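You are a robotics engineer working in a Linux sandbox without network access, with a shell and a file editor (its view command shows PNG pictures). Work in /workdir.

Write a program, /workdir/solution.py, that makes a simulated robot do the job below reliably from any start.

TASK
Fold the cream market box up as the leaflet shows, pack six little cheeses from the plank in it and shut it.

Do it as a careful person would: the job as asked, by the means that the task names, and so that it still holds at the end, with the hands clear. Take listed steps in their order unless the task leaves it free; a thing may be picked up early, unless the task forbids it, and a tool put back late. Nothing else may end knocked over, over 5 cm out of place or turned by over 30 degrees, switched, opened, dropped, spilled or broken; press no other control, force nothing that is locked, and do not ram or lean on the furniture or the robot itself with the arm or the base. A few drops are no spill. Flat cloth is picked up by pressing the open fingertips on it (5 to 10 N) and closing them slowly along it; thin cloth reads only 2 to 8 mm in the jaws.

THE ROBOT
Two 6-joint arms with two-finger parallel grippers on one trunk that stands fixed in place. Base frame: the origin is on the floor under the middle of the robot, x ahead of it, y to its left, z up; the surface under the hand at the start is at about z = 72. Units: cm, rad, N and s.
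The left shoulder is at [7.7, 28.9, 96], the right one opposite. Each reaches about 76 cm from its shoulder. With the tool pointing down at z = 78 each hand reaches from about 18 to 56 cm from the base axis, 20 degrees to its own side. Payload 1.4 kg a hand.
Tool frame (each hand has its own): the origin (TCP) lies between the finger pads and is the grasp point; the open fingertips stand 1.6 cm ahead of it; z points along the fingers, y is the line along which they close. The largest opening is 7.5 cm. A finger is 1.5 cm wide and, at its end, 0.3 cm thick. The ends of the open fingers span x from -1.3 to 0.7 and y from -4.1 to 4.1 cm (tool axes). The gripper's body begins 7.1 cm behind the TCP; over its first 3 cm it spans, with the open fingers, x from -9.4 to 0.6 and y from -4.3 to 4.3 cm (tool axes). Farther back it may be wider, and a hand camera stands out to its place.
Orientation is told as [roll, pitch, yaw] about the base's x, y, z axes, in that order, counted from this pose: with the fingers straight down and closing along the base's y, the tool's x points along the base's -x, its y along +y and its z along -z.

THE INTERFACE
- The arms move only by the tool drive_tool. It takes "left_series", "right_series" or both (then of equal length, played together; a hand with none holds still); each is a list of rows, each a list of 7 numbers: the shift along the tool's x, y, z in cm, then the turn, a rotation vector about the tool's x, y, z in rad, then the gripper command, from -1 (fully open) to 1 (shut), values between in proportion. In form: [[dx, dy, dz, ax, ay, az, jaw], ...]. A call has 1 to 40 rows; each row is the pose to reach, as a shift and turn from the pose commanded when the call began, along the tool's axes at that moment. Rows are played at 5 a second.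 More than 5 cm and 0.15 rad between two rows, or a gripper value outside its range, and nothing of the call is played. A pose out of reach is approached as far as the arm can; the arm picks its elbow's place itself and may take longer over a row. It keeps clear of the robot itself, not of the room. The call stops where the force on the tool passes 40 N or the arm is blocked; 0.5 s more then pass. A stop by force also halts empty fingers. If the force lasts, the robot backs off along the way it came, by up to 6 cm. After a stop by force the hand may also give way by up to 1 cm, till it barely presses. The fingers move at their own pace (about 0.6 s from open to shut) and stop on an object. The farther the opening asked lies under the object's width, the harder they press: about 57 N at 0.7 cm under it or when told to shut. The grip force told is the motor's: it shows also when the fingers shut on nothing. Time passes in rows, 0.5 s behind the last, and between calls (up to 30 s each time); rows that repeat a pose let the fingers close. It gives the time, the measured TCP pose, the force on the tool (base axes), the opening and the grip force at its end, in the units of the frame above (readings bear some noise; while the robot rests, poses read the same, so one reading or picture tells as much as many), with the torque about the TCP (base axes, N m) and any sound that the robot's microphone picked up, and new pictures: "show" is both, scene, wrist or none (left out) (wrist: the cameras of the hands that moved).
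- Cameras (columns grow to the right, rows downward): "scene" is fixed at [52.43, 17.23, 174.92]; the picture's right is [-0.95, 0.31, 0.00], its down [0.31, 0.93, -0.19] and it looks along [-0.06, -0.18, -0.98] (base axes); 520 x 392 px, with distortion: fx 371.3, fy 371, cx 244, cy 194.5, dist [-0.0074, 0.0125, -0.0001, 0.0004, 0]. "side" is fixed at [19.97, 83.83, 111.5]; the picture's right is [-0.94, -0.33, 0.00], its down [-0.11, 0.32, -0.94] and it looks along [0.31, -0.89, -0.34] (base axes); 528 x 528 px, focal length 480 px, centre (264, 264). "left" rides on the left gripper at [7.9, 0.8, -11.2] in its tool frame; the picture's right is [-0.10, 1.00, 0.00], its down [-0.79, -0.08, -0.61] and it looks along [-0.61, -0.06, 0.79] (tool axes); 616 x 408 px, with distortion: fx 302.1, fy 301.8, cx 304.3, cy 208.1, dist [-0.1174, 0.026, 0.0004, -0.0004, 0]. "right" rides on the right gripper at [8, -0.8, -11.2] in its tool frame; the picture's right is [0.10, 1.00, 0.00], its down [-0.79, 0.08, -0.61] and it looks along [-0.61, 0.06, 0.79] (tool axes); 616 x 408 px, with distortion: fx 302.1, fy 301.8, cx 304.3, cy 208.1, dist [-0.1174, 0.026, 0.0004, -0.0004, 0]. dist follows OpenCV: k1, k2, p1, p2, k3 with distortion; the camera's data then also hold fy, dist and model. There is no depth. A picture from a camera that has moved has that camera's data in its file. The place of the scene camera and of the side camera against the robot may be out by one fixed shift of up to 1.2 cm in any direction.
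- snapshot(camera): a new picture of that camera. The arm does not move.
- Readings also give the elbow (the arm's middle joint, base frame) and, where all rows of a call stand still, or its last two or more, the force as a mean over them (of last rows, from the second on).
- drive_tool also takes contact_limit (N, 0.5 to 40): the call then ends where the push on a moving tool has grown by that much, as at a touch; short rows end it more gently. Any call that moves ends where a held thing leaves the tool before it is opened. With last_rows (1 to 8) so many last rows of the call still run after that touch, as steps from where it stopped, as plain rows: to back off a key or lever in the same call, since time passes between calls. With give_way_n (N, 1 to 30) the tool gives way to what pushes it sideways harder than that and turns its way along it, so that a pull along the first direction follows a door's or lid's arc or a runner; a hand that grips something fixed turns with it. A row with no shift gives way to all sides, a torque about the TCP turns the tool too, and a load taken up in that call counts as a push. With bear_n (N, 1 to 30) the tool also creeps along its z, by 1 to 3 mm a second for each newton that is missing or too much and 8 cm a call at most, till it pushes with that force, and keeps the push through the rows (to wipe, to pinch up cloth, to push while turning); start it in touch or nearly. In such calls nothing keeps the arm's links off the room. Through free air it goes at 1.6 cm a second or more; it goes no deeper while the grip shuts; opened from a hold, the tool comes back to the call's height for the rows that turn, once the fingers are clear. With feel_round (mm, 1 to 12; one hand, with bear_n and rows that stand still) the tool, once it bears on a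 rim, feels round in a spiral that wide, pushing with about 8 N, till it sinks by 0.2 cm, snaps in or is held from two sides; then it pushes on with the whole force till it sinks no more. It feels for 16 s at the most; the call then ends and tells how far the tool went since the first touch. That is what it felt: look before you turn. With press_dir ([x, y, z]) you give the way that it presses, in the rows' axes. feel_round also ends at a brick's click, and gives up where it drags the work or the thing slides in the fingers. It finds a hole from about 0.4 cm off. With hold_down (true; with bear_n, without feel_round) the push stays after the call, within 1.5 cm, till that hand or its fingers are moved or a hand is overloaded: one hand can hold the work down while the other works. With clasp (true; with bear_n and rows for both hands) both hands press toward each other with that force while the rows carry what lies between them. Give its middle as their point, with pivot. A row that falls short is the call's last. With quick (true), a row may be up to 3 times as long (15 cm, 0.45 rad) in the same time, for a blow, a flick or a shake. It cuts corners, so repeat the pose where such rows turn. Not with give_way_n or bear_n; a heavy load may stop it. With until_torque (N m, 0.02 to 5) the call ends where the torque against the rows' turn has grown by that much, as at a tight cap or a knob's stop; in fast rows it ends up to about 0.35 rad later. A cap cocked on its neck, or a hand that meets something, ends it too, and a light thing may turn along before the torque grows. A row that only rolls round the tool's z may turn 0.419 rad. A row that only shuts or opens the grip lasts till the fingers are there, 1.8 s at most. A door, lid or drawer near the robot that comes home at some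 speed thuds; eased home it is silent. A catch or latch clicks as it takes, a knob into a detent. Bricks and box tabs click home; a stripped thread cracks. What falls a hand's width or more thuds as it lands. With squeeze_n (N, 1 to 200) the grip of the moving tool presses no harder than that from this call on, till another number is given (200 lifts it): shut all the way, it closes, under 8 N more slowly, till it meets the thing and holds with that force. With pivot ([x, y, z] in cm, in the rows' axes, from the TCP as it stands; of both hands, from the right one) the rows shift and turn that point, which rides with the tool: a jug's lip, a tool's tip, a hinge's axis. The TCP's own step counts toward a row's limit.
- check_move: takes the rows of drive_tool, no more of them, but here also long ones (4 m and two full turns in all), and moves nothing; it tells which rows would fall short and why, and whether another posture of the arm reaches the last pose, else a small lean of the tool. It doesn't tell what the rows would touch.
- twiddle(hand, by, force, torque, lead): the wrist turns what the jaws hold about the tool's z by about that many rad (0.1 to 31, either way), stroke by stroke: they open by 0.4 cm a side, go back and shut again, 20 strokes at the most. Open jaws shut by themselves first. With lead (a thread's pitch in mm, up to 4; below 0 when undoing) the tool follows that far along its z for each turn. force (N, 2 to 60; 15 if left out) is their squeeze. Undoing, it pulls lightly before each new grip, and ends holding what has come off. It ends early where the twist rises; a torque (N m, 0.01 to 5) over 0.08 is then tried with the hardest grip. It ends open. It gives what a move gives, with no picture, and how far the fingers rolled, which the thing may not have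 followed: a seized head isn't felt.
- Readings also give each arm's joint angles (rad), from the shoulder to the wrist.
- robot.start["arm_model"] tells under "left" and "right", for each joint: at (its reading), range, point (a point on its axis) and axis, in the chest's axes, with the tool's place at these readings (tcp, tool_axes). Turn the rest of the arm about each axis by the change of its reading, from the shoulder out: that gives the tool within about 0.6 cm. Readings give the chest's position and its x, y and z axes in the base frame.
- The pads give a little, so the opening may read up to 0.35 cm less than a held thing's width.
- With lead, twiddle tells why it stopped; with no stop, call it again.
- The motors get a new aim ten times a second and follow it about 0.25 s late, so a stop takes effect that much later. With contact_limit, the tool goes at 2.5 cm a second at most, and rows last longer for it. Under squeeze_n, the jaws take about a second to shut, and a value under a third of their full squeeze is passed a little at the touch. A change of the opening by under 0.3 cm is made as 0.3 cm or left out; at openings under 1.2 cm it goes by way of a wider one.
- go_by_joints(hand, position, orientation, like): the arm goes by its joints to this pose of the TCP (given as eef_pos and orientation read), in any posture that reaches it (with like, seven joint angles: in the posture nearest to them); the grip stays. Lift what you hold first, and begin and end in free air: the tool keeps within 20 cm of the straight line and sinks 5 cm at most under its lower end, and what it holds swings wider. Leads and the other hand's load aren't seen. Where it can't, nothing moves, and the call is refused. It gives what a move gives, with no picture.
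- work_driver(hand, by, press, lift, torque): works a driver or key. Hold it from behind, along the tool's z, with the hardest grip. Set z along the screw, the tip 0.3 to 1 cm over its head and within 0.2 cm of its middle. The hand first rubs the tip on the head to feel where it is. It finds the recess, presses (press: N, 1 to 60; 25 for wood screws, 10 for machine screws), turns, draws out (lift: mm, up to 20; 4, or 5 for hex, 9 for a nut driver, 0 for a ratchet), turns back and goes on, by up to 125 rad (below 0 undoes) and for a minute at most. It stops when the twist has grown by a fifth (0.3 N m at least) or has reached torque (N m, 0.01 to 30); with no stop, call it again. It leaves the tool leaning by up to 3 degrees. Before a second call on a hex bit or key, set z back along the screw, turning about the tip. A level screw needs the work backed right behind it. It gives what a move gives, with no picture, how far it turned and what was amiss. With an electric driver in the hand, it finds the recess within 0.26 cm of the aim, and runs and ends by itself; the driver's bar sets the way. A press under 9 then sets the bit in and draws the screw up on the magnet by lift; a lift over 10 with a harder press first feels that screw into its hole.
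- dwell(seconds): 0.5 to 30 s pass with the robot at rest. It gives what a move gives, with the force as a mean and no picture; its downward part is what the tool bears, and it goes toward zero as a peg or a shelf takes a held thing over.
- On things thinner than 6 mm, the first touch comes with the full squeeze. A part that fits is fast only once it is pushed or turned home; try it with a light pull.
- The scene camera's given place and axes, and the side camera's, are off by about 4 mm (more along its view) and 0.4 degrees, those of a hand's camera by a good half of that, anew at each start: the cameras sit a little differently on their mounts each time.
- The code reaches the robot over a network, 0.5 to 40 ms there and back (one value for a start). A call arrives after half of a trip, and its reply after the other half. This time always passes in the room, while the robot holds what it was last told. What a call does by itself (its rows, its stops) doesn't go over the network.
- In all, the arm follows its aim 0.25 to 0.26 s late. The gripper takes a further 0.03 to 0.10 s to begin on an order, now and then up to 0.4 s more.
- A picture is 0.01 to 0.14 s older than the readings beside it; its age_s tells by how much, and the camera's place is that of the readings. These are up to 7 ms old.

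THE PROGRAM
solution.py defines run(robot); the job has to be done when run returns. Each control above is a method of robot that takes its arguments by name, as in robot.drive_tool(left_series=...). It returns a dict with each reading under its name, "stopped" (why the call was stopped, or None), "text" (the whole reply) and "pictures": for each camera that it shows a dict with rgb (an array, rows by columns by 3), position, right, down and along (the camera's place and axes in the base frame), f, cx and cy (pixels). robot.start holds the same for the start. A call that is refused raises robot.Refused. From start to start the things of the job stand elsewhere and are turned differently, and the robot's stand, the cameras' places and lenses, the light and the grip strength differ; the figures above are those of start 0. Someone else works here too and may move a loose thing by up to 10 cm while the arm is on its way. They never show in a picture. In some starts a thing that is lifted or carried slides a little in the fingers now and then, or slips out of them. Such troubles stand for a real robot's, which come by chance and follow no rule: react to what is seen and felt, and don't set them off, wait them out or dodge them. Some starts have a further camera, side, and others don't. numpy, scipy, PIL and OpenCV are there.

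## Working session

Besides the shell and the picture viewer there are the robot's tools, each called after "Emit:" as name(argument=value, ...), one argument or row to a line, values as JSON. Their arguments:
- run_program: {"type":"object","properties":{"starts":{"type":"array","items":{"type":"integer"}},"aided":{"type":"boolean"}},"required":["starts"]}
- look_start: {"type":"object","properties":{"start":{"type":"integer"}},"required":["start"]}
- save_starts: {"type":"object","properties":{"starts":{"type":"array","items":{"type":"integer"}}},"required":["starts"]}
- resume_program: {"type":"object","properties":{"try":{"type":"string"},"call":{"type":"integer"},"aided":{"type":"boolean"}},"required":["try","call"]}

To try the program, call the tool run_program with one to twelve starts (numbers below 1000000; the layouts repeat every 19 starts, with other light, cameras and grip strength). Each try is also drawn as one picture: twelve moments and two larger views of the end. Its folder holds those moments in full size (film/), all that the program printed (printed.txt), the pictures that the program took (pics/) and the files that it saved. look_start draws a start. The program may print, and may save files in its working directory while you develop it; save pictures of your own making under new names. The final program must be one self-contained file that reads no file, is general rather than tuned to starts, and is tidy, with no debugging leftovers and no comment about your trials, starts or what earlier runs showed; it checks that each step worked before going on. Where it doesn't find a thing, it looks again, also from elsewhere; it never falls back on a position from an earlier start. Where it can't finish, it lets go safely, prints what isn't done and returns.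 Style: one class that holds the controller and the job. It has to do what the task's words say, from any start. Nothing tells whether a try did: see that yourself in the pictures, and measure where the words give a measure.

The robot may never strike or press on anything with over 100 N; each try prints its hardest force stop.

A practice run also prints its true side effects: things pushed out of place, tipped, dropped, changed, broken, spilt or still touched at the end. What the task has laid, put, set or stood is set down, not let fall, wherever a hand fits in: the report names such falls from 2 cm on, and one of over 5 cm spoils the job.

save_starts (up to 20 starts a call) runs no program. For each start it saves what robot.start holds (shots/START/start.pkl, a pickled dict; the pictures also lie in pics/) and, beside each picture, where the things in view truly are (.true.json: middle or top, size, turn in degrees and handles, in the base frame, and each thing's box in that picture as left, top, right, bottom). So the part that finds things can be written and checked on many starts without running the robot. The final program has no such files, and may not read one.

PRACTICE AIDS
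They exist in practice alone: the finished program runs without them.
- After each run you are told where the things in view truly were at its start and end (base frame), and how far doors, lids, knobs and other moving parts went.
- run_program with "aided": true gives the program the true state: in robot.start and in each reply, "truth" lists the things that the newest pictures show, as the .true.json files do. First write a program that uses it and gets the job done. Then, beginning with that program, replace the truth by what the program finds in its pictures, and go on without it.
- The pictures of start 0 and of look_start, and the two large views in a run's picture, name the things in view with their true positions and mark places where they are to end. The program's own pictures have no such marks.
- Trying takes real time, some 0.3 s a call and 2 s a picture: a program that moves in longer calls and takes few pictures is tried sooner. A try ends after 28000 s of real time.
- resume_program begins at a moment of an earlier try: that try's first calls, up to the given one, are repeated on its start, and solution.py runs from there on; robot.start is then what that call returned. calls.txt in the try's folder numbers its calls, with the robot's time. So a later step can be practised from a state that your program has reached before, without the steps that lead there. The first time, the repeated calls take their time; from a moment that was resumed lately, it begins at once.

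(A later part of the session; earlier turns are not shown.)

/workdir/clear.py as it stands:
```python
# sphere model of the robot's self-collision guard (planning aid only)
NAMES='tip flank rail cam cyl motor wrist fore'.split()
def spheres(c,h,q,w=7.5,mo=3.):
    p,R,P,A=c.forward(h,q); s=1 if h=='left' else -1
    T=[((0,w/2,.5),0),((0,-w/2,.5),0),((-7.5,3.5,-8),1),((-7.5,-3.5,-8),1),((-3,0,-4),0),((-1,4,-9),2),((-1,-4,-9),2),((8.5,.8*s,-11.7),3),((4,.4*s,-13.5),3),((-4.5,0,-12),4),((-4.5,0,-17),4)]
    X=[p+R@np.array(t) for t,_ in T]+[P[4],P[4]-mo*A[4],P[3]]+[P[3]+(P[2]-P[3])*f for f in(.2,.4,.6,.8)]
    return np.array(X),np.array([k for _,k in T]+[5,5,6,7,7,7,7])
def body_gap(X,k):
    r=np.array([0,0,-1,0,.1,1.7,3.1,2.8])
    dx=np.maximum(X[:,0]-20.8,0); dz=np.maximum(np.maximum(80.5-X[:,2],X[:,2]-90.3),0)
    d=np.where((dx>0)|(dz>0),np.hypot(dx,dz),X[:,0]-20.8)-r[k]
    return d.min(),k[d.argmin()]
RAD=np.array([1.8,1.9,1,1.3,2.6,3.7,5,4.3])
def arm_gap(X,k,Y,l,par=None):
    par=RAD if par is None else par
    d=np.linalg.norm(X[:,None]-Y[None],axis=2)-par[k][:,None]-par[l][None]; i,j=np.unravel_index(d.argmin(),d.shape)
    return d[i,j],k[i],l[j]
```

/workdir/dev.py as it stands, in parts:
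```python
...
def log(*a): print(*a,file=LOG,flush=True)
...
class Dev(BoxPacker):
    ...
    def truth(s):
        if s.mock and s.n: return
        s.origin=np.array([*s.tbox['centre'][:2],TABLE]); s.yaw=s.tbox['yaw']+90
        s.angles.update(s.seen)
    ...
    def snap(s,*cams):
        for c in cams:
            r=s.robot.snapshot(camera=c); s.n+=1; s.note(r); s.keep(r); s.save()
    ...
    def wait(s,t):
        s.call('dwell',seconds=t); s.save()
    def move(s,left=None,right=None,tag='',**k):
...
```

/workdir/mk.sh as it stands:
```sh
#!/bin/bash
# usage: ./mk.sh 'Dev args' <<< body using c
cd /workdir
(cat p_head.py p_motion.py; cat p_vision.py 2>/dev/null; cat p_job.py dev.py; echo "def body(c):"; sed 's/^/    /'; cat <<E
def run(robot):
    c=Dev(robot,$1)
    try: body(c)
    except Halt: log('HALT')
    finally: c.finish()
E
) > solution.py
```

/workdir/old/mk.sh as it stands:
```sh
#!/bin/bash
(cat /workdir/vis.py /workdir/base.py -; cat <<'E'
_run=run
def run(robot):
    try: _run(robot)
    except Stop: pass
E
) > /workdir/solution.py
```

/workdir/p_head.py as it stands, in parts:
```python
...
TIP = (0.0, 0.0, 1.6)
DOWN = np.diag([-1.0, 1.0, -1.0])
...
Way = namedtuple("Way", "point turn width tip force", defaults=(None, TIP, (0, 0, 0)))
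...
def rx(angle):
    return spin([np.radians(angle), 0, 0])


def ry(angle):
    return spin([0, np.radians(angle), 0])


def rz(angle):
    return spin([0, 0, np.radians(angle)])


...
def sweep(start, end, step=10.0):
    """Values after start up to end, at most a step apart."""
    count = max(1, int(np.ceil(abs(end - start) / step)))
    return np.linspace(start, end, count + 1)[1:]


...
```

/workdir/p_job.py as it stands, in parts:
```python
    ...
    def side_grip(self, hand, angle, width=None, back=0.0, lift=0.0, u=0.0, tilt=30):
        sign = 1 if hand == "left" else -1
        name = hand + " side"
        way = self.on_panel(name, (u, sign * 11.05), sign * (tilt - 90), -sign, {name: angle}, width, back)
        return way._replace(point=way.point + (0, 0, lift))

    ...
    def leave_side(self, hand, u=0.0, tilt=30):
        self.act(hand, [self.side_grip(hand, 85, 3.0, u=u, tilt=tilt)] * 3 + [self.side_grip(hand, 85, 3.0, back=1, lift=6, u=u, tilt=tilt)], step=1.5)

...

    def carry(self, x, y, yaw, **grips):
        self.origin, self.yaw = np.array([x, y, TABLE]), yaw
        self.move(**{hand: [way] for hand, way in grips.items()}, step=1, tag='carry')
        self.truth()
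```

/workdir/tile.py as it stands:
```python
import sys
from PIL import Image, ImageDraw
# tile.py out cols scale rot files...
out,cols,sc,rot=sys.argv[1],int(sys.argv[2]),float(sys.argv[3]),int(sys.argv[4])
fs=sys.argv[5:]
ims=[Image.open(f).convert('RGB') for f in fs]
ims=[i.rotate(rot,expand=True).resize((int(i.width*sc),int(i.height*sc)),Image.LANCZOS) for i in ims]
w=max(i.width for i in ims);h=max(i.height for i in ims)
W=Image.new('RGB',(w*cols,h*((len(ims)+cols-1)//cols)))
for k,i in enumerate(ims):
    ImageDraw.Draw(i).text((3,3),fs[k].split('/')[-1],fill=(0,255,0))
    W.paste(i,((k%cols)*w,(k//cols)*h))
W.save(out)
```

```bash
cd /workdir; ./lg 260; ls runs/033_start0/pics
```

```text
/workdir/runs/033_start0
39  r(6.1 -9.3 8.6) d(-0.1 -0.0 -0.5) F(0.8 0.9 -0.6) B(0.0 0.0)+0/0 LS=88 RBE=83 RS=71 RFE=82 
40 carry l(0.5 9.2 2.2) d(0.5 -0.5 0.6) F(-0.1 0.7 1.6) w0.23 B(0.4 -0.5)-1/1 LS=86 RBE=83 RS=71 RFE=82 
41  r(-0.5 -10.5 8.0) d(-0.1 -0.2 -0.3) F(-0.7 -0.5 -1.1) B(0.0 0.0)+0/1 LS=86 RS=71 RFE=82 RBE=83 
42  r(-0.1 -10.0 1.7) d(-0.1 0.1 0.2) F(-0.8 -2.0 1.6) B(0.0 0.0)+0/1 RS=71 LS=86 RFE=82 RBE=83 
43 took r(-0.1 -9.7 1.9) d(-0.1 0.0 0.3) F(-1.7 -1.1 1.4) w0.19 B(0.1 0.1)+1/0 RS=87 LS=86 RFE=82 RBE=83 
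44  l(-0.7 9.9 8.0) d(-0.2 0.1 -0.4) F(0.4 -0.6 -1.4) B(0.1 0.1)+1/0 RS=87 LS=84 RFE=82 RBE=83 
45 carry r(-0.1 -9.6 1.8) d(-0.1 0.1 0.3) F(-2.5 -0.8 0.5) w0.19 B(0.1 0.2)+1/0 RS=88 RFE=82 LS=83 RBE=83 
46  l(9.8 9.9 8.6) d(-0.2 -0.0 0.1) F(-2.5 0.0 0.3) B(0.0 0.0)+0/0 RS=88 RFE=82 RBE=83 LS=83 
47  l(10.1 9.9 2.7) d(0.1 0.0 0.2) F(-0.0 -0.3 0.9) B(0.0 0.0)+0/0 RS=88 RFE=82 RBE=83 LS=83 
48 pinch l(10.1 10.5 2.4) d(0.1 -0.1 0.1) F(2.8 -0.0 0.2) w0.49 B(0.0 0.0)+0/0 RS=88 LBE=-4 RFE=82 RBE=83 LS=72 
49 over l(4.1 8.1 3.1) d(-0.5 -0.1 -0.0) F(0.1 -0.0 0.1) w0.23 B(-0.1 0.0)+0/0 RS=88 LBE=133 LS=72 RFE=82 RBE=83 
51 back l(6.7 7.2 3.5) d(-0.2 -0.1 0.1) F(-0.9 0.0 -0.5) w0.23 B(0.0 0.1)+0/0 RS=88 LBE=88 RFE=82 LS=72 RBE=83 
52 off l(6.7 8.8 8.6) d(-0.2 -0.1 -0.5) F(-1.7 0.7 0.2) B(0.0 0.1)+0/0 RS=88 LBE=79 RFE=82 RBE=83 LS=72 
53 carry r(-0.4 -9.5 1.8) d(-0.4 0.2 0.2) F(-5.7 -1.1 2.9) w0.19 B(-0.2 0.5)+1/1 RS=88 RFE=82 LS=72 RBE=83 LBE=79 
54  l(-9.9 10.4 8.4) d(0.1 0.0 0.0) F(1.1 -1.9 0.5) B(0.0 0.0)+0/1 RS=88 RFE=82 RBE=83 LS=72 
55  l(-10.0 10.4 2.5) d(0.0 -0.0 0.2) F(-0.1 0.8 1.8) B(0.0 0.0)+0/1 RS=88 RFE=82 RBE=83 LS=72 
56 pinch l(-9.8 9.6 2.7) d(-0.1 0.3 -0.2) F(-1.4 0.4 0.8) w0.27 B(0.0 0.0)+1/0 RS=88 LFE=25 RFE=82 RBE=83 LS=67 
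57 over l(-5.1 8.7 3.0) d(-0.8 0.3 -0.1) F(-2.4 2.0 0.3) w0.23 B(0.1 -0.1)+1/0 RS=88 LFE=140 LS=72 RFE=82 RBE=83 LBE=79 
59 back l(-7.2 7.7 3.3) d(-0.3 0.4 -0.1) F(1.4 -0.9 2.5) w0.23 B(0.1 -0.0)+1/0 RS=88 LFE=89 RFE=82 LS=72 RBE=83 
60 off l(-7.2 9.0 8.8) d(-0.2 0.1 -0.3) F(0.3 -0.9 -0.6) B(0.1 -0.0)+1/0 RS=88 LFE=83 RFE=82 RBE=83 LS=72 
61 carry r(0.4 -9.4 1.9) d(0.4 0.3 0.4) F(0.9 0.7 0.9) w0.19 B(0.6 0.2)+1/0 RS=87 RFE=82 LFE=83 RBE=83 LS=72 LBE=79 
62  l(0.2 10.4 8.4) d(0.0 -0.0 -0.0) F(-2.1 -0.7 0.2) B(0.0 0.0)+0/0 RS=87 RFE=82 LS=72 RBE=83 LBE=79 LFE=83 
63  l(0.0 10.2 1.8) d(0.0 0.1 0.3) F(-0.3 0.8 0.5) B(0.0 0.0)+0/0 RS=87 LS=72 RFE=82 LBE=79 LFE=83 RBE=83 
64 took l(-0.1 9.6 1.7) d(-0.1 -0.1 0.2) F(-2.2 1.3 2.1) w0.23 B(-0.1 0.0)+0/0 LS=87 RS=87 RFE=82 LBE=79 LFE=83 RBE=83 
65  r(-0.6 -10.1 8.0) d(-0.2 -0.2 -0.5) F(0.0 0.0 -1.7) B(0.0 0.0)+0/0 LS=87 RS=83 LBE=79 LFE=83 RFE=82 RBE=83 
66 carry l(0.3 9.6 1.8) d(0.3 -0.1 0.2) F(4.1 0.0 3.1) w0.19 B(0.6 0.0)+2/0 LS=87 RS=83 LBE=79 LFE=83 RBE=83 RFE=82 
67  r(0.1 -10.0 8.5) d(-0.0 -0.0 -0.0) F(-3.2 -3.0 -0.2) B(0.0 0.0)+0/0 LS=87 LBE=79 RS=83 LFE=83 RBE=83 RFE=82 
68  r(0.1 -9.8 1.8) d(0.1 -0.0 0.3) F(0.8 0.4 0.2) B(0.0 0.0)+0/0 LS=87 RS=83 RBE=83 LBE=79 LFE=83 RFE=82 
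69 took r(-0.1 -10.0 1.6) d(-0.1 -0.3 0.1) F(-5.4 -3.2 0.4) w0.19 B(0.1 -0.0)+0/0 LS=88 RS=87 RBE=83 LBE=79 LFE=83 RFE=82 
71 pitch l(1.5 9.8 3.8) d(-1.3 0.1 -0.1) F(1.1 -0.5 1.9) w0.19 r(1.6 -9.8 3.8) d(-1.2 -0.1 -0.1) F(-0.3 -1.9 0.9) w0.19 B(2.0 0.0)+0/17 LS=87 RS=87 RBE=83 LBE=79 LFE=83 RFE=82 FW=16 
72 pitch l(6.5 9.9 7.0) d(-0.1 0.2 -0.1) F(0.7 0.7 1.3) w0.23 r(6.8 -9.5 7.6) d(0.2 0.2 0.5) F(-0.2 0.1 2.6) w0.19 B(8.4 0.2)+0/63 LS=88 RS=87 RBE=83 LBE=79 LFE=87 RFE=86 FW=63 
75 unpitch l(-0.1 9.8 1.8) d(-0.1 0.1 0.3) F(-0.6 1.0 0.4) w0.19 r(0.2 -9.9 1.7) d(0.2 -0.2 0.2) F(2.6 1.9 -0.1) w0.19 B(0.1 0.2)+1/0 LS=88 RS=88 RBE=83 LBE=79 LFE=83 RFE=82 FW=30 
{'front wall': 30.3, 'wall top': 0.0, 'inner wall': -0.0, 'right front ear': 82.1, 'right side': 88.0, 'left front ear': 82.6, 'left side': 88.5, 'left back ear': 78.9, 'right back ear': 82.7, 'back wall': -0.4, 'right lid wing': 0.3, 'lid': 0.0, 'left lid win
097_side.json
097_side.png
101_side.json
101_side.png
105_side.json
105_side.png
```

```bash
cd /workdir; python3 tile.py tmp/t.png 3 1 0 runs/033_start0/pics/*.png
```

```text
(no output)
```

View /workdir/tmp/t.png

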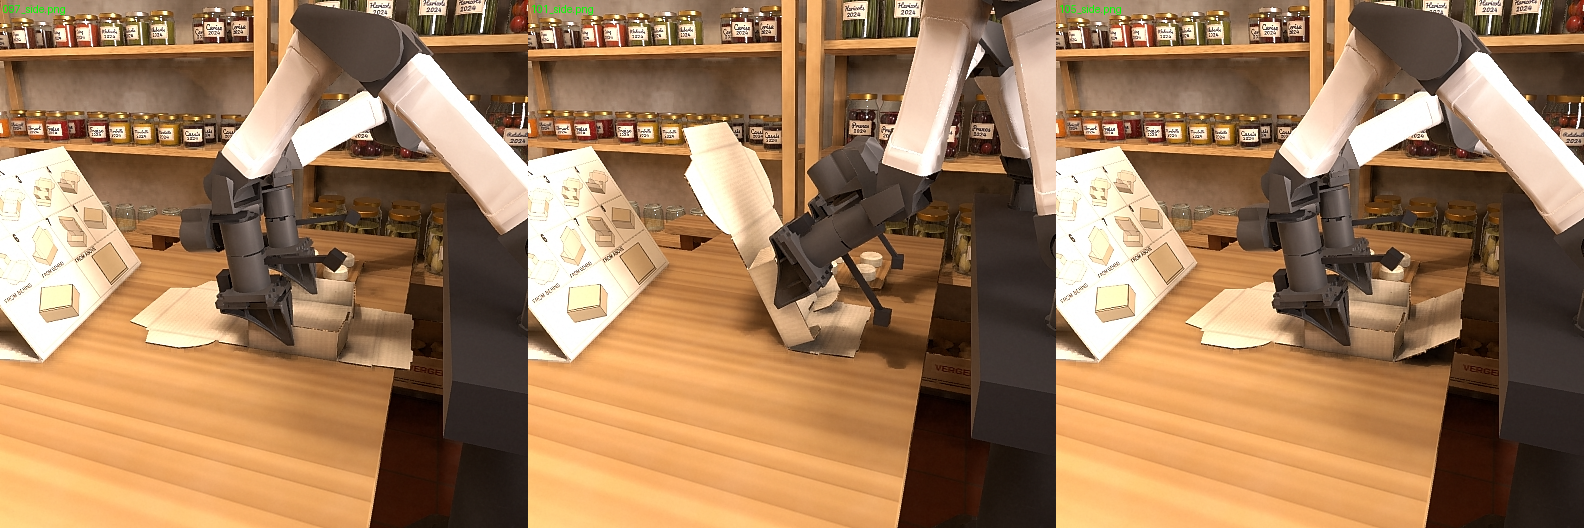

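```bash
cd /workdir; python3 - <<'E'
s=open('p_job.py').read()
s=s.replace("    def carry",'''    def roll_front(self, v=-3.5):
        def way(u, z, width, tilt=0.0, outer=0.3, force=(0, 0, 0)):
            return Way((u, v, z), rx(18) @ ry(-tilt) @ rz(90) @ DOWN, width, (0, -width / 2 - outer, 1.6), force)

        def edge(angle, gap=0.0, lift=0.0):
            sin, cos = np.sin(np.radians(angle)), np.cos(np.radians(angle))
            return way(-7.3 - 10.4 * cos - 0.5 * cos - gap, 10.4 * sin - 1.9 + lift, 0, np.interp(angle, (30, 70), (10, 20)))

        def over(angle, reach=3.9):
            sin, cos = np.sin(np.radians(angle)), np.cos(np.radians(angle))
            return way(-7.0 + reach * sin - 0.2 * cos, 5.05 + reach * cos + 0.2 * sin, np.interp(angle, (0, 70), (0, 7.5)),
                       np.interp(angle, (0, 90), (20, 0)), np.interp(angle, (60, 120), (0.3, 0)))

        start = self.angles["front wall"]
        self.move(right=[edge(start, 1.2, 9)])
        self.move(right=[edge(start, 1.2, -0.5)], step=1.5)
        self.move(right=[edge(a) for a in sweep(start, 60, 5)], step=1.2, tag='60')
        self.move(right=[edge(a) for a in sweep(60, 90, 5)], step=1.2, tag='90')
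        self.snap('side')
        self.move(right=[over(a) for a in sweep(0, 45, 8)], step=0.8, tag='t45')
        self.snap('side')
        self.move(right=[over(a) for a in sweep(45, 90, 8)], step=0.8, tag='t90')
        self.snap('side')
        self.move(right=[over(a) for a in sweep(90, 130, 8)], step=0.8, tag='t130')
        self.snap('side')
        self.move(right=[way(-7.3 + w, 2.3, w, 0, 0) for w in sweep(7.5, 3.3, 0.6)][:0]
                  + [way(-4.0, 2.3, w, 0, 0) for w in sweep(7.5, 3.4, 0.7)], step=0.8, squeeze_n=40, tag='w3')
        self.move(right=[way(-7.3 + max(w, 1.0), 2.0, w, 0, 0) for w in sweep(3.4, 0, 0.4)] , step=0.8, tag='w0', show='wrist')
        self.snap('side')

    def carry''')
open('p_job.py','w').write(s)
E
./mk.sh 'resume=(33,76)' <<'EOF'
c.truth()
c.leave_side('right',0,-10)
c.move(right=[Way((-2,-20,14),rx(18)@rz(45)@DOWN)])
c.carry(47,12,0,left=c.side_grip('left',90,tilt=-10))
c.roll_front()
log(c.true)
EOF
python3 dry.py 0
```

```text
call 4 right 1.0 flank @8;
call 5 right 0.9 flank @1;
call 6 right 1.7 flank @1;
call 11 arms 2.7 fore-motor @6;
call 13 arms 2.9 fore-motor @1;
dry ok
```

```bash
cd /workdir; sed -i 's/c.carry(47,12,0/c.carry(48,12,0/' solution.py; python3 dry.py 0
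```

```text
call 4 right 1.9 flank @8;
call 5 right 1.9 flank @1;
call 6 right 2.7 flank @1;
call 11 arms 2.6 fore-motor @5;
call 13 arms 2.7 fore-motor @1;
dry ok
```

Emit:
resume_program(
  try="runs/033_start0",
  call=76,
  aided=true,
)

```text
start 0: the program ran to its end; ended at 275 s after 17 calls; force stops 0; side effects: cheese box front is still touched; cheese box inner is still touched; cheese box left side is still touched; picture: runs/034_start0/film.png
truly, at the start (base frame, cm): cream market box middle [41.6, 13.0, 72.1], turned -88.0 degrees; little cheese middle [45.0, -17.7, 74.2], turned 120.0 degrees; cream market box inside top [41.8, 13.0, 72.3], turned -88.0 degrees; little cheese middle [36.8, -17.7, 74.2], turned -5.0 degrees; little cheese middle [36.8, -9.3, 74.2], turned -59.0 degrees; little cheese middle [53.2, -17.7, 74.2], turned 66.0 degrees; little cheese middle [45.0, -9.3, 74.2], turned -162.0 degrees; little cheese middle [53.2, -9.3, 74.2], turned -56.0 degrees; plank middle [45.0, -13.5, 72.5], turned -90.0 degrees; cream market box front wall middle [32.0, 12.6, 72.1], turned to -0.0 degrees (shut 90.0, open 0.0); cream market box wall top middle [29.2, 12.5, 72.1], turned to 0.0 degrees (shut 90.0, open 0.0); cream market box inner wall middle [26.5, 12.4, 72.1], turned to 0.0 degrees (shut 90.0, open 0.0); cream market box right front ear middle [32.4, 0.5, 72.1], turned to -0.0 degrees (shut 90.0, open 0.0); cream market box right side middle [42.1, 0.9, 72.1], turned to 0.0 degrees (shut 90.0, open 0.0); cream market box left front ear middle [31.4, 24.7, 72.1], turned to -0.0 degrees (shut 90.0, open 0.0); cream market box left side middle [41.2, 25.1, 72.1], turned to -0.0 degrees (shut 90.0, open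 0.0)
truly, at the end (base frame, cm): cream market box middle [48.4, 11.8, 72.1], turned -88.0 degrees; little cheese middle [45.0, -17.7, 74.2], turned 120.0 degrees; cream market box inside top [48.5, 11.8, 72.3], turned -88.0 degrees; little cheese middle [36.8, -17.7, 74.2], turned -5.0 degrees; little cheese middle [36.8, -9.3, 74.2], turned -59.0 degrees; little cheese middle [53.2, -17.7, 74.2], turned 66.0 degrees; little cheese middle [45.0, -9.3, 74.2], turned -162.0 degrees; little cheese middle [53.2, -9.3, 74.2], turned -56.0 degrees; cream market box left side middle [48.1, 21.5, 74.6], turned to 90.0 degrees (shut 90.0, open 0.0); cream market box wall top middle [41.5, 11.6, 77.0], turned to 96.8 degrees (shut 90.0, open 0.0); cream market box front wall middle [41.2, 11.6, 74.6], turned to 89.2 degrees (shut 90.0, open 0.0); cream market box inner wall middle [42.7, 11.6, 74.7], turned to 61.7 degrees (shut 90.0, open 0.0); cream market box left back ear middle [55.5, 19.0, 74.6], turned to 78.8 degrees (shut 90.0, open 0.0); cream market box left front ear middle [41.4, 18.3, 74.6], turned to 90.2 degrees (shut 90.0, open 0.0); cream market box right side middle [48.7, 2.2, 74.6], turned to 90.1 degrees (shut 90.0, open 0.0); cream market box back wall middle [58.0, 12.1, 72.1], turned to -0.0 degrees (shut 90.0, open 0.0)
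truly, parts that move: cream market box front wall turns from 90 (shut) to 0 (open) degrees: -0 at the start, -0 to 90.7 on the way, 89.2 at the end; cream market box wall top turns from 90 (shut) to 0 (open) degrees: 0 at the start, 0 to 96.9 on the way, 96.8 at the end; cream market box inner wall turns from 90 (shut) to 0 (open) degrees: 0 at the start, 0 to 61.7 on the way, 61.7 at the end; cream market box right front ear turns from 90 (shut) to 0 (open) degrees: -0 at the start, -0 to 97.8 on the way, 89.6 at the end; cream market box right side turns from 90 (shut) to 0 (open) degrees: 0 at the start, 0 to 90.1 on the way, 90.1 at the end; cream market box left front ear turns from 90 (shut) to 0 (open) degrees: -0 at the start, -1.1 to 139.7 on the way, 90.2 at the end; cream market box left side turns from 90 (shut) to 0 (open) degrees: -0 at the start, -0 to 90 on the way, 90 at the end; cream market box right back ear turns from 90 (shut) to 0 (open) degrees: 139.5 at the start, 82.7 to 139.5 on the way, 82.7 at the end
```

```bash
cd /workdir; ./lg 260; d=$(ls -d runs/* | tail -1); python3 tile.py tmp/t.png 3 1 0 $d/pics/*.png
```

```text
/workdir/runs/034_start0
77  r(0.1 -9.9 8.1) d(-0.1 -0.0 -0.5) F(-1.6 -1.2 0.1) B(0.0 0.0)+0/0 LS=88 RS=83 LBE=79 LFE=83 RBE=83 RFE=82 FW=30 
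78  r(-2.0 -20.1 13.8) d(-0.0 -0.1 -0.2) F(1.3 1.4 -0.4) B(0.0 0.0)+0/0 LS=88 LBE=79 LFE=83 FW=30 RS=83 
79 carry l(-0.5 9.2 2.0) d(-0.5 -0.4 0.4) F(-5.0 0.6 0.0) w0.19 B(-0.4 -0.4)+1/1 LS=89 LBE=79 LFE=83 FW=30 
80  r(-18.1 -3.7 12.3) d(-0.2 -0.2 -0.0) F(-0.9 -1.4 0.4) B(0.0 0.0)+0/1 LS=89 LBE=79 LFE=83 FW=30 RFE=82 
81  r(-18.0 -3.4 3.2) d(-0.1 0.1 0.3) F(-0.4 -1.1 0.9) B(0.0 0.0)+0/1 LS=89 LBE=79 LFE=83 FW=30 RFE=82 
82 60 r(-14.0 -3.7 6.5) d(-1.3 -0.2 -0.6) F(-2.9 -1.7 1.8) B(0.1 -0.0)+0/1 LS=89 IW=2 WT=2 LBE=79 LFE=86 FW=47 RFE=82 
83 90 r(-8.2 -3.7 8.4) d(-0.9 -0.2 -0.1) F(-3.7 -1.7 1.2) B(0.2 -0.0)+0/1 LS=89 IW=5 WT=6 RFE=87 LBE=79 LFE=89 FW=79 RS=81 
85 t45 r(-6.1 -3.9 8.1) d(-1.7 -0.4 0.1) F(-6.2 -3.1 3.1) B(0.5 -0.0)+0/0 LS=89 IW=8 WT=10 RFE=91 LBE=79 LFE=90 FW=91 RS=81 
87 t90 r(-4.2 -4.0 6.5) d(-1.1 -0.5 1.3) F(-4.0 -2.7 4.9) B(0.8 -0.0)+1/0 LS=89 WT=52 IW=12 RFE=98 FW=91 LBE=79 LFE=94 RS=81 
89 t130 r(-3.7 -3.5 4.6) d(0.2 0.0 1.9) F(-1.3 -0.5 4.8) B(0.8 -0.0)+1/0 LS=89 WT=91 RFE=94 FW=91 IW=12 LBE=79 LFE=94 RS=89 
91 w3 r(-3.8 -3.3 4.2) d(0.2 0.2 1.9) F(-4.2 -3.1 5.6) B(0.7 0.2)+1/0 LS=90 WT=97 IW=12 RFE=90 FW=88 LBE=79 LFE=91 RS=90 
92 w0 r(-6.5 -3.3 4.2) d(-0.2 0.2 2.2) F(-3.5 -3.2 6.7) w1.14 B(0.8 0.2)+1/0 LS=90 WT=97 RFE=90 FW=89 IW=62 LBE=79 LFE=90 RS=90 
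{'front wall': 89.2, 'wall top': 96.8, 'inner wall': 61.7, 'right front ear': 89.6, 'right side': 90.1, 'left front ear': 90.2, 'left side': 90.0, 'left back ear': 78.8, 'right back ear': 82.7, 'back wall': 1.0, 'right lid wing': 0.3, 'lid': 0.0, 'left lid win
```

View /workdir/tmp/t.png

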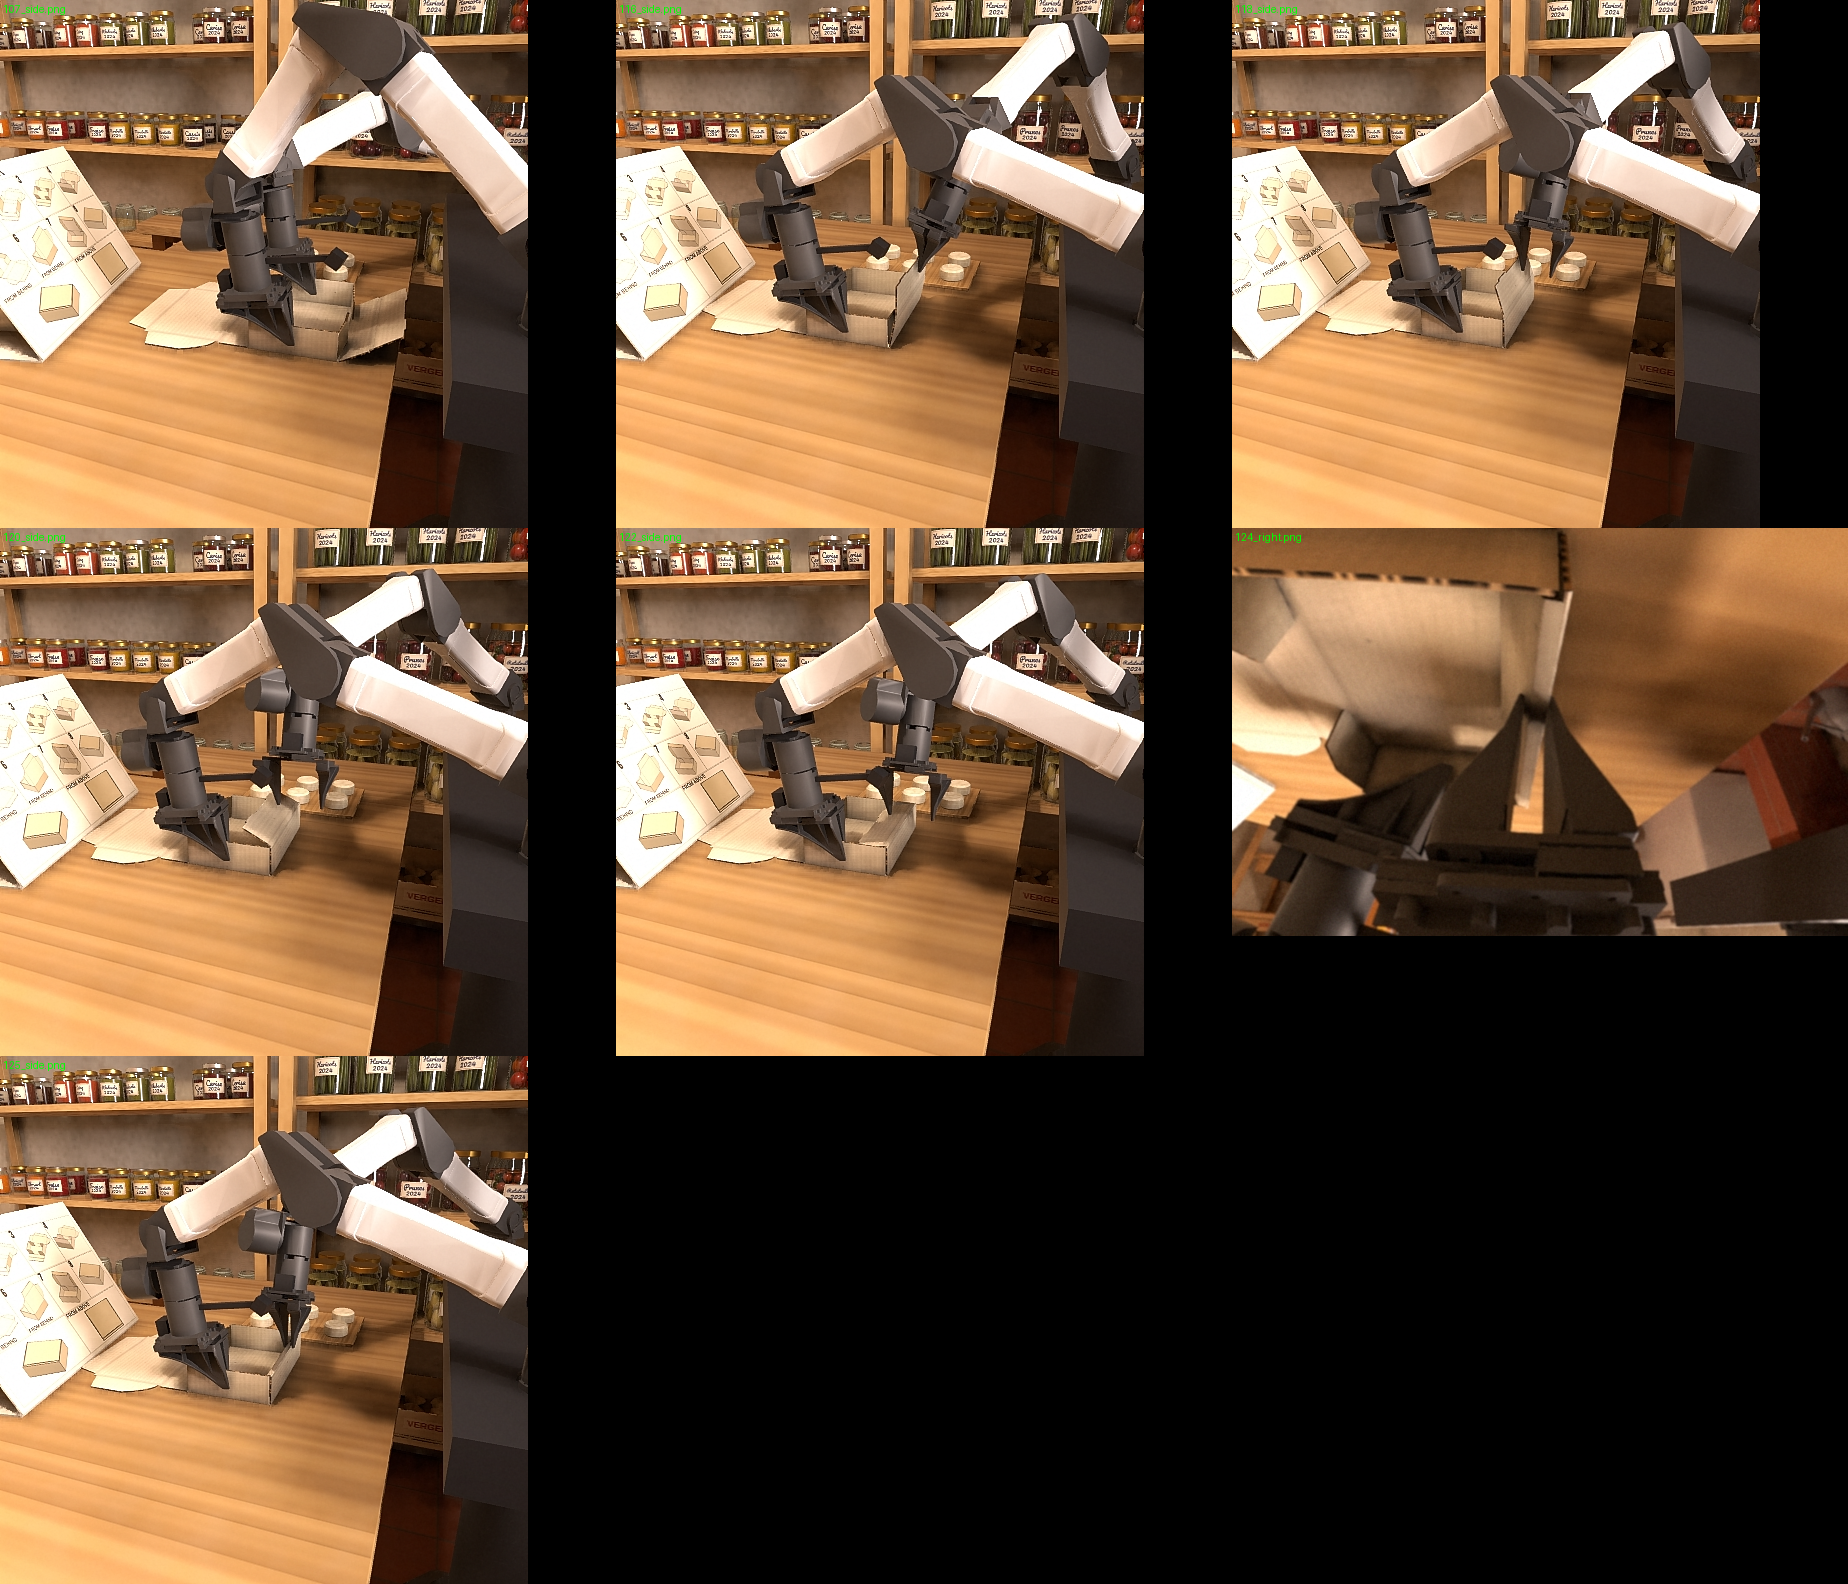

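```bash
cd /workdir; ./mk.sh 'resume=(34,93)' <<'EOF'
c.truth()
def way(u,z,w,v=-3.5,f=(0,0,0)): return Way((u,v,z),rx(18)@rz(90)@DOWN,w,TIP,f)
c.move(right=[way(-6.0,3.8,4.5)]*3,step=1)
c.wait(2); log(c.seen)
c.move(right=[way(-6.0,1.5,4.5)]*3,step=.7)
for w in (3.4,2.8,2.2,1.6,0):
    c.move(right=[way(-7.3+max(w,1.)/2,1.5,w)]*4,step=.7)
c.move(right=[way(-6.8,1.5,3)]*4+[way(-6.8,9,3)],step=1.5,show='wrist')
c.wait(3)
log(c.true)
EOF
python3 dry.py 0
```

```text
dry ok
```

Emit:
resume_program(
  try="runs/034_start0",
  call=93,
  aided=true,
)

```text
start 0: the program ran to its end; ended at 298 s after 10 calls; force stops 0; side effects: cheese box left side is still touched; picture: runs/035_start0/film.png
truly, at the start (base frame, cm): cream market box middle [41.6, 13.0, 72.1], turned -88.0 degrees; little cheese middle [45.0, -17.7, 74.2], turned 120.0 degrees; cream market box inside top [41.8, 13.0, 72.3], turned -88.0 degrees; little cheese middle [36.8, -17.7, 74.2], turned -5.0 degrees; little cheese middle [36.8, -9.3, 74.2], turned -59.0 degrees; little cheese middle [53.2, -17.7, 74.2], turned 66.0 degrees; little cheese middle [45.0, -9.3, 74.2], turned -162.0 degrees; little cheese middle [53.2, -9.3, 74.2], turned -56.0 degrees; plank middle [45.0, -13.5, 72.5], turned -90.0 degrees; cream market box front wall middle [32.0, 12.6, 72.1], turned to -0.0 degrees (shut 90.0, open 0.0); cream market box wall top middle [29.2, 12.5, 72.1], turned to 0.0 degrees (shut 90.0, open 0.0); cream market box inner wall middle [26.5, 12.4, 72.1], turned to 0.0 degrees (shut 90.0, open 0.0); cream market box right front ear middle [32.4, 0.5, 72.1], turned to -0.0 degrees (shut 90.0, open 0.0); cream market box right side middle [42.1, 0.9, 72.1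], turned to 0.0 degrees (shut 90.0, open 0.0); cream market box left front ear middle [31.4, 24.7, 72.1], turned to -0.0 degrees (shut 90.0, open 0.0); cream market box left side middle [41.2, 25.1, 72.1], turned to -0.0 degrees (shut 90.0, open 0.0)
truly, at the end (base frame, cm): cream market box middle [48.4, 11.7, 72.2], turned -88.0 degrees; little cheese middle [45.0, -17.7, 74.2], turned 120.0 degrees; cream market box inside top [48.6, 11.7, 72.3], turned -88.0 degrees; little cheese middle [36.8, -17.7, 74.2], turned -5.0 degrees; little cheese middle [36.8, -9.3, 74.2], turned -59.0 degrees; little cheese middle [53.2, -17.7, 74.2], turned 66.0 degrees; little cheese middle [45.0, -9.3, 74.2], turned -162.0 degrees; little cheese middle [53.2, -9.3, 74.2], turned -56.0 degrees; cream market box left side middle [48.1, 21.4, 74.6], turned to 89.1 degrees (shut 90.0, open 0.0); cream market box inner wall middle [40.3, 11.4, 78.1], turned to 35.9 degrees (shut 90.0, open 0.0); cream market box left back ear middle [55.5, 18.9, 74.6], turned to 78.8 degrees (shut 90.0, open 0.0); cream market box wall top middle [38.3, 11.4, 76.4], turned to 54.8 degrees (shut 90.0, open 0.0); cream market box right front ear middle [41.4, 4.4, 74.9], turned to 82.2 degrees (shut 90.0, open 0.0); cream market box left front ear middle [41.2, 18.2, 74.7], turned to 86.6 degrees (shut 90.0, open 0.0); cream market box front wall middle [39.7, 11.4, 74.1], turned to 51.7 degrees (shut 90.0, open 0.0); cream market box right side middle [48.7, 1.8, 74.6], turned to 83.3 degrees (shut 90.0, open 0.0)
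truly, parts that move: cream market box front wall turns from 90 (shut) to 0 (open) degrees: -0 at the start, -0 to 90.7 on the way, 51.7 at the end; cream market box wall top turns from 90 (shut) to 0 (open) degrees: 0 at the start, 0 to 96.9 on the way, 54.8 at the end; cream market box inner wall turns from 90 (shut) to 0 (open) degrees: 0 at the start, 0 to 70.8 on the way, 35.9 at the end; cream market box right front ear turns from 90 (shut) to 0 (open) degrees: -0 at the start, -0 to 97.8 on the way, 82.2 at the end; cream market box right side turns from 90 (shut) to 0 (open) degrees: 0 at the start, 0 to 90.1 on the way, 83.3 at the end; cream market box left front ear turns from 90 (shut) to 0 (open) degrees: -0 at the start, -0 to 94.3 on the way, 86.6 at the end; cream market box left side turns from 90 (shut) to 0 (open) degrees: -0 at the start, -0 to 90 on the way, 89.1 at the end; cream market box right back ear turns from 90 (shut) to 0 (open) degrees: 82.7 at the start, 82.7 to 82.7 on the way, 82.7 at the end
```

```bash
cd /workdir; ./lg 260
```

```text
/workdir/runs/035_start0
94  r(-6.1 -3.2 4.2) d(-0.1 0.3 0.4) F(-1.7 -0.8 0.9) B(0.0 0.0)+0/0 LS=90 IW=40 WT=75 RFE=89 FW=84 LBE=79 LFE=89 RS=88 
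{'left side': 89.7, 'inner wall': 39.6, 'wall top': 75.3, 'right front ear': 89.0, 'front wall': 83.7, 'left back ear': 78.8, 'left front ear': 89.2, 'right side': 87.8}
96  r(-5.9 -3.0 2.8) d(0.1 0.5 1.3) F(-0.2 0.2 2.3) B(0.0 0.0)+0/0 LS=90 IW=44 WT=83 FW=87 RFE=89 LBE=79 LFE=89 RS=88 
97  r(-6.1 -3.0 2.6) d(-0.5 0.5 1.1) F(-1.8 -0.2 3.7) B(0.0 0.0)+0/0 LS=90 IW=48 WT=88 FW=90 RFE=92 LBE=79 LFE=90 RS=89 
98  r(-6.3 -3.0 2.6) d(-0.4 0.5 1.1) F(0.7 1.0 4.0) B(0.0 0.0)+0/0 LS=90 WT=93 IW=51 FW=90 RFE=91 LBE=79 LFE=90 RS=90 
99  r(-6.6 -3.0 2.5) d(-0.4 0.5 1.0) F(-0.3 0.7 3.4) B(0.1 0.1)+0/0 LS=90 WT=96 IW=59 FW=90 RFE=91 LBE=79 LFE=90 RS=90 
100  r(-6.7 -3.0 2.5) d(-0.2 0.5 1.0) F(-0.7 0.1 3.8) w1.86 B(0.1 0.1)+0/0 LS=90 WT=93 IW=65 FW=90 RFE=90 LBE=79 LFE=90 RS=90 
101  r(-6.8 -3.0 2.5) d(-0.0 0.5 1.0) F(-1.4 0.2 3.2) w1.75 B(0.1 0.1)+0/0 LS=90 WT=90 IW=71 FW=90 RFE=90 LBE=79 LFE=90 RS=89 
102  r(-7.1 -3.5 8.5) d(-0.3 0.0 -0.5) F(0.3 0.3 0.3) B(-0.0 -0.1)+0/0 LS=89 IW=36 LBE=79 WT=55 RFE=82 LFE=87 FW=52 RS=83 
{'front wall': 51.7, 'wall top': 54.8, 'inner wall': 35.9, 'right front ear': 82.2, 'right side': 83.3, 'left front ear': 86.6, 'left side': 89.1, 'left back ear': 78.8, 'right back ear': 82.7, 'back wall': 1.0, 'right lid wing': 0.3, 'lid': 0.0, 'left lid win
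```

```bash
cd /workdir; ./mk.sh 'resume=(35,101)' <<'EOF'
c.truth()
def way(u,z,w,v=-3.0,f=(0,0,0)): return Way((u,v,z),rx(18)@rz(90)@DOWN,w,TIP,f)
c.move(right=[way(-6.7,2.5,0)]*8,step=1,squeeze_n=200); log(c.reply['right_finger_force'])
c.move(right=[way(-6.0,2.2,3.5)]*3+[way(-5.0,2.,5)]*3,step=1)
c.move(right=[way(-4.8,.9,5,f=(0,0,-3))]*3,step=.7)
for w in (4,3.0,2.2,0,0):
    c.move(right=[way(-7.3+max(w,1.)/2,.9,w,f=(0,0,-1))]*4,step=.7); log(c.reply['right_finger_force'])
c.snap('right')
c.move(right=[way(-6.8,1.5,3)]*4+[way(-6.8,9,3)],step=1.5,show='wrist')
c.wait(3)
log(c.true)
EOF
python3 dry.py 0
```

```text
call 1 arms 2.6 fore-motor @2;
call 2 arms 2.3 fore-motor @5;
call 3 arms 2.4 rail-flank @2;
call 4 arms 2.7 rail-flank @1;
call 10 arms 2.1 fore-motor @7;
dry ok
```

Emit:
resume_program(
  try="runs/035_start0",
  call=101,
  aided=true,
)

```text
start 0: the program ran to its end; ended at 306 s after 11 calls; force stops 0; side effects: cheese box left side is still touched; picture: runs/036_start0/film.png
truly, at the start (base frame, cm): cream market box middle [41.6, 13.0, 72.1], turned -88.0 degrees; little cheese middle [45.0, -17.7, 74.2], turned 120.0 degrees; cream market box inside top [41.8, 13.0, 72.3], turned -88.0 degrees; little cheese middle [36.8, -17.7, 74.2], turned -5.0 degrees; little cheese middle [36.8, -9.3, 74.2], turned -59.0 degrees; little cheese middle [53.2, -17.7, 74.2], turned 66.0 degrees; little cheese middle [45.0, -9.3, 74.2], turned -162.0 degrees; little cheese middle [53.2, -9.3, 74.2], turned -56.0 degrees; plank middle [45.0, -13.5, 72.5], turned -90.0 degrees; cream market box front wall middle [32.0, 12.6, 72.1], turned to -0.0 degrees (shut 90.0, open 0.0); cream market box wall top middle [29.2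, 12.5, 72.1], turned to 0.0 degrees (shut 90.0, open 0.0); cream market box inner wall middle [26.5, 12.4, 72.1], turned to 0.0 degrees (shut 90.0, open 0.0); cream market box right front ear middle [32.4, 0.5, 72.1], turned to -0.0 degrees (shut 90.0, open 0.0); cream market box right side middle [42.1, 0.9, 72.1], turned to 0.0 degrees (shut 90.0, open 0.0); cream market box left front ear middle [31.4, 24.7, 72.1], turned to -0.0 degrees (shut 90.0, open 0.0); cream market box left side middle [41.2, 25.1, 72.1], turned to -0.0 degrees (shut 90.0, open 0.0)
truly, at the end (base frame, cm): cream market box middle [48.8, 11.8, 72.2], turned -87.0 degrees; little cheese middle [45.0, -17.7, 74.2], turned 120.0 degrees; cream market box inside top [49.0, 11.8, 72.3], turned -87.0 degrees; little cheese middle [36.8, -17.7, 74.2], turned -5.0 degrees; little cheese middle [36.8, -9.3, 74.2], turned -59.0 degrees; little cheese middle [53.2, -17.7, 74.2], turned 66.0 degrees; little cheese middle [45.0, -9.3, 74.2], turned -162.0 degrees; little cheese middle [53.2, -9.3, 74.2], turned -56.0 degrees; cream market box left side middle [48.3, 21.5, 74.6], turned to 89.5 degrees (shut 90.0, open 0.0); cream market box wall top middle [42.0, 11.4, 77.2], turned to 69.8 degrees (shut 90.0, open 0.0); cream market box left back ear middle [55.8, 19.2, 74.6], turned to 78.8 degrees (shut 90.0, open 0.0); cream market box inner wall middle [42.4, 11.5, 74.9], turned to 108.0 degrees (shut 90.0, open 0.0); cream market box left front ear middle [41.6, 18.2, 74.6], turned to 89.6 degrees (shut 90.0, open 0.0); cream market box front wall middle [41.7, 11.4, 74.6], turned to 89.7 degrees (shut 90.0, open 0.0); cream market box right front ear middle [42.4, 4.7, 74.7], turned to 89.6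 degrees (shut 90.0, open 0.0); cream market box right side middle [49.4, 2.1, 74.6], turned to 88.3 degrees (shut 90.0, open 0.0)
truly, parts that move: cream market box front wall turns from 90 (shut) to 0 (open) degrees: -0 at the start, -0 to 90.5 on the way, 89.7 at the end; cream market box wall top turns from 90 (shut) to 0 (open) degrees: 0 at the start, 0 to 96.8 on the way, 69.8 at the end; cream market box inner wall turns from 90 (shut) to 0 (open) degrees: 0 at the start, 0 to 109.9 on the way, 108 at the end; cream market box right front ear turns from 90 (shut) to 0 (open) degrees: -0 at the start, -0 to 89.6 on the way, 89.6 at the end; cream market box right side turns from 90 (shut) to 0 (open) degrees: 0 at the start, 0 to 90.1 on the way, 88.3 at the end; cream market box left front ear turns from 90 (shut) to 0 (open) degrees: -0 at the start, -0 to 90.2 on the way, 89.6 at the end; cream market box left side turns from 90 (shut) to 0 (open) degrees: -0 at the start, -0 to 91.1 on the way, 89.5 at the end; cream market box left back ear turns from 90 (shut) to 0 (open) degrees: 78.8 at the start, 78.8 to 78.8 on the way, 78.8 at the end
```

```bash
cd /workdir; ./lg 260; d=$(ls -d runs/* | tail -1); python3 tile.py tmp/t.png 2 1 0 $d/pics/*right.png
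```

```text
/workdir/runs/036_start0
102  r(-7.0 -3.0 2.9) d(-0.3 0.0 0.4) F(-4.2 -2.7 0.2) w1.60 B(0.0 0.0)+0/1 LS=91 WT=84 IW=79 FW=90 LBE=79 LFE=90 RS=89 
57.0
103  r(-5.7 -2.9 2.7) d(-0.7 0.1 0.7) F(-3.4 -1.4 1.2) B(0.0 0.0)+0/0 LS=90 IW=51 WT=70 FW=86 LBE=79 LFE=89 RS=87 RBE=83 
104  r(-5.7 -2.8 1.0) d(-0.9 0.2 0.1) F(-0.4 0.3 1.3) B(0.0 0.0)+0/0 LS=90 IW=52 FW=86 WT=69 LBE=79 LFE=89 RS=87 RBE=83 
105  r(-6.0 -2.8 0.6) d(-0.7 0.2 -0.3) F(-0.5 0.4 0.0) B(0.1 -0.0)+0/0 LS=90 IW=73 FW=87 WT=66 LBE=79 LFE=89 RS=87 RBE=83 stopped in row 4 (right hand): the held thing left the tool; the commanded pose is now the measured one
2.3
106  r(-6.2 -2.9 0.4) d(-0.4 0.1 -0.5) F(1.5 1.8 0.0) B(0.2 -0.1)+0/0 LS=90 IW=84 FW=88 WT=70 LBE=79 LFE=90 RS=88 RBE=83 
2.7
107  r(-6.7 -2.8 0.4) d(-0.5 0.2 -0.5) F(-0.9 -0.4 1.2) w2.05 B(0.3 -0.1)+1/0 LS=90 IW=88 FW=89 WT=80 LBE=79 LFE=90 RS=88 stopped in row 2 (right hand): the held thing left the tool; the commanded pose is now the measured one
0.3
108  r(-7.0 -2.9 0.5) d(-0.2 0.1 -0.4) F(0.6 2.0 0.6) w0.84 B(0.4 -0.1)+1/0 LS=90 FW=90 IW=110 WT=70 LBE=79 LFE=90 RS=88 
56.9
109  r(-7.0 -2.9 0.5) d(-0.2 0.1 -0.4) F(0.7 0.9 0.1) w0.84 B(0.4 -0.1)+1/0 LS=90 FW=90 IW=110 WT=70 LBE=79 LFE=90 RS=88 
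56.8
111  r(-6.9 -3.1 8.4) d(-0.1 -0.1 -0.6) F(-1.6 -1.6 0.0) B(0.3 -0.1)+1/0 LS=90 WT=70 LBE=79 IW=108 LFE=90 FW=90 RFE=90 RS=88 
{'front wall': 89.7, 'wall top': 69.8, 'inner wall': 108.0, 'right front ear': 89.6, 'right side': 88.3, 'left front ear': 89.6, 'left side': 89.5, 'left back ear': 78.8, 'right back ear': 82.6, 'back wall': -0.1, 'right lid wing': 0.3, 'lid': 0.0, 'left lid w
```

```bash
cd /workdir; ./mk.sh 'resume=(36,112)' <<'EOF'
c.truth()
T=rx(18)@DOWN
def way(z,f=0,w=0): return Way((-6.7,-4,z),rx(18)@rz(45)@DOWN,w,TIP,(0,0,-f))
c.move(right=[way(7.5)],step=1)
c.move(right=[way(5.4)],step=.7)
for f in (5,10,16,24,32):
    c.move(right=[way(5.2,f)],step=.7)
c.move(right=[way(9)],step=1.5,show='wrist')
c.wait(3)
log(c.true)
EOF
python3 dry.py 0
```

```text
call 1 arms 2.2 fore-motor @1;
call 7 right table 2.7 rail @4;
dry ok
```

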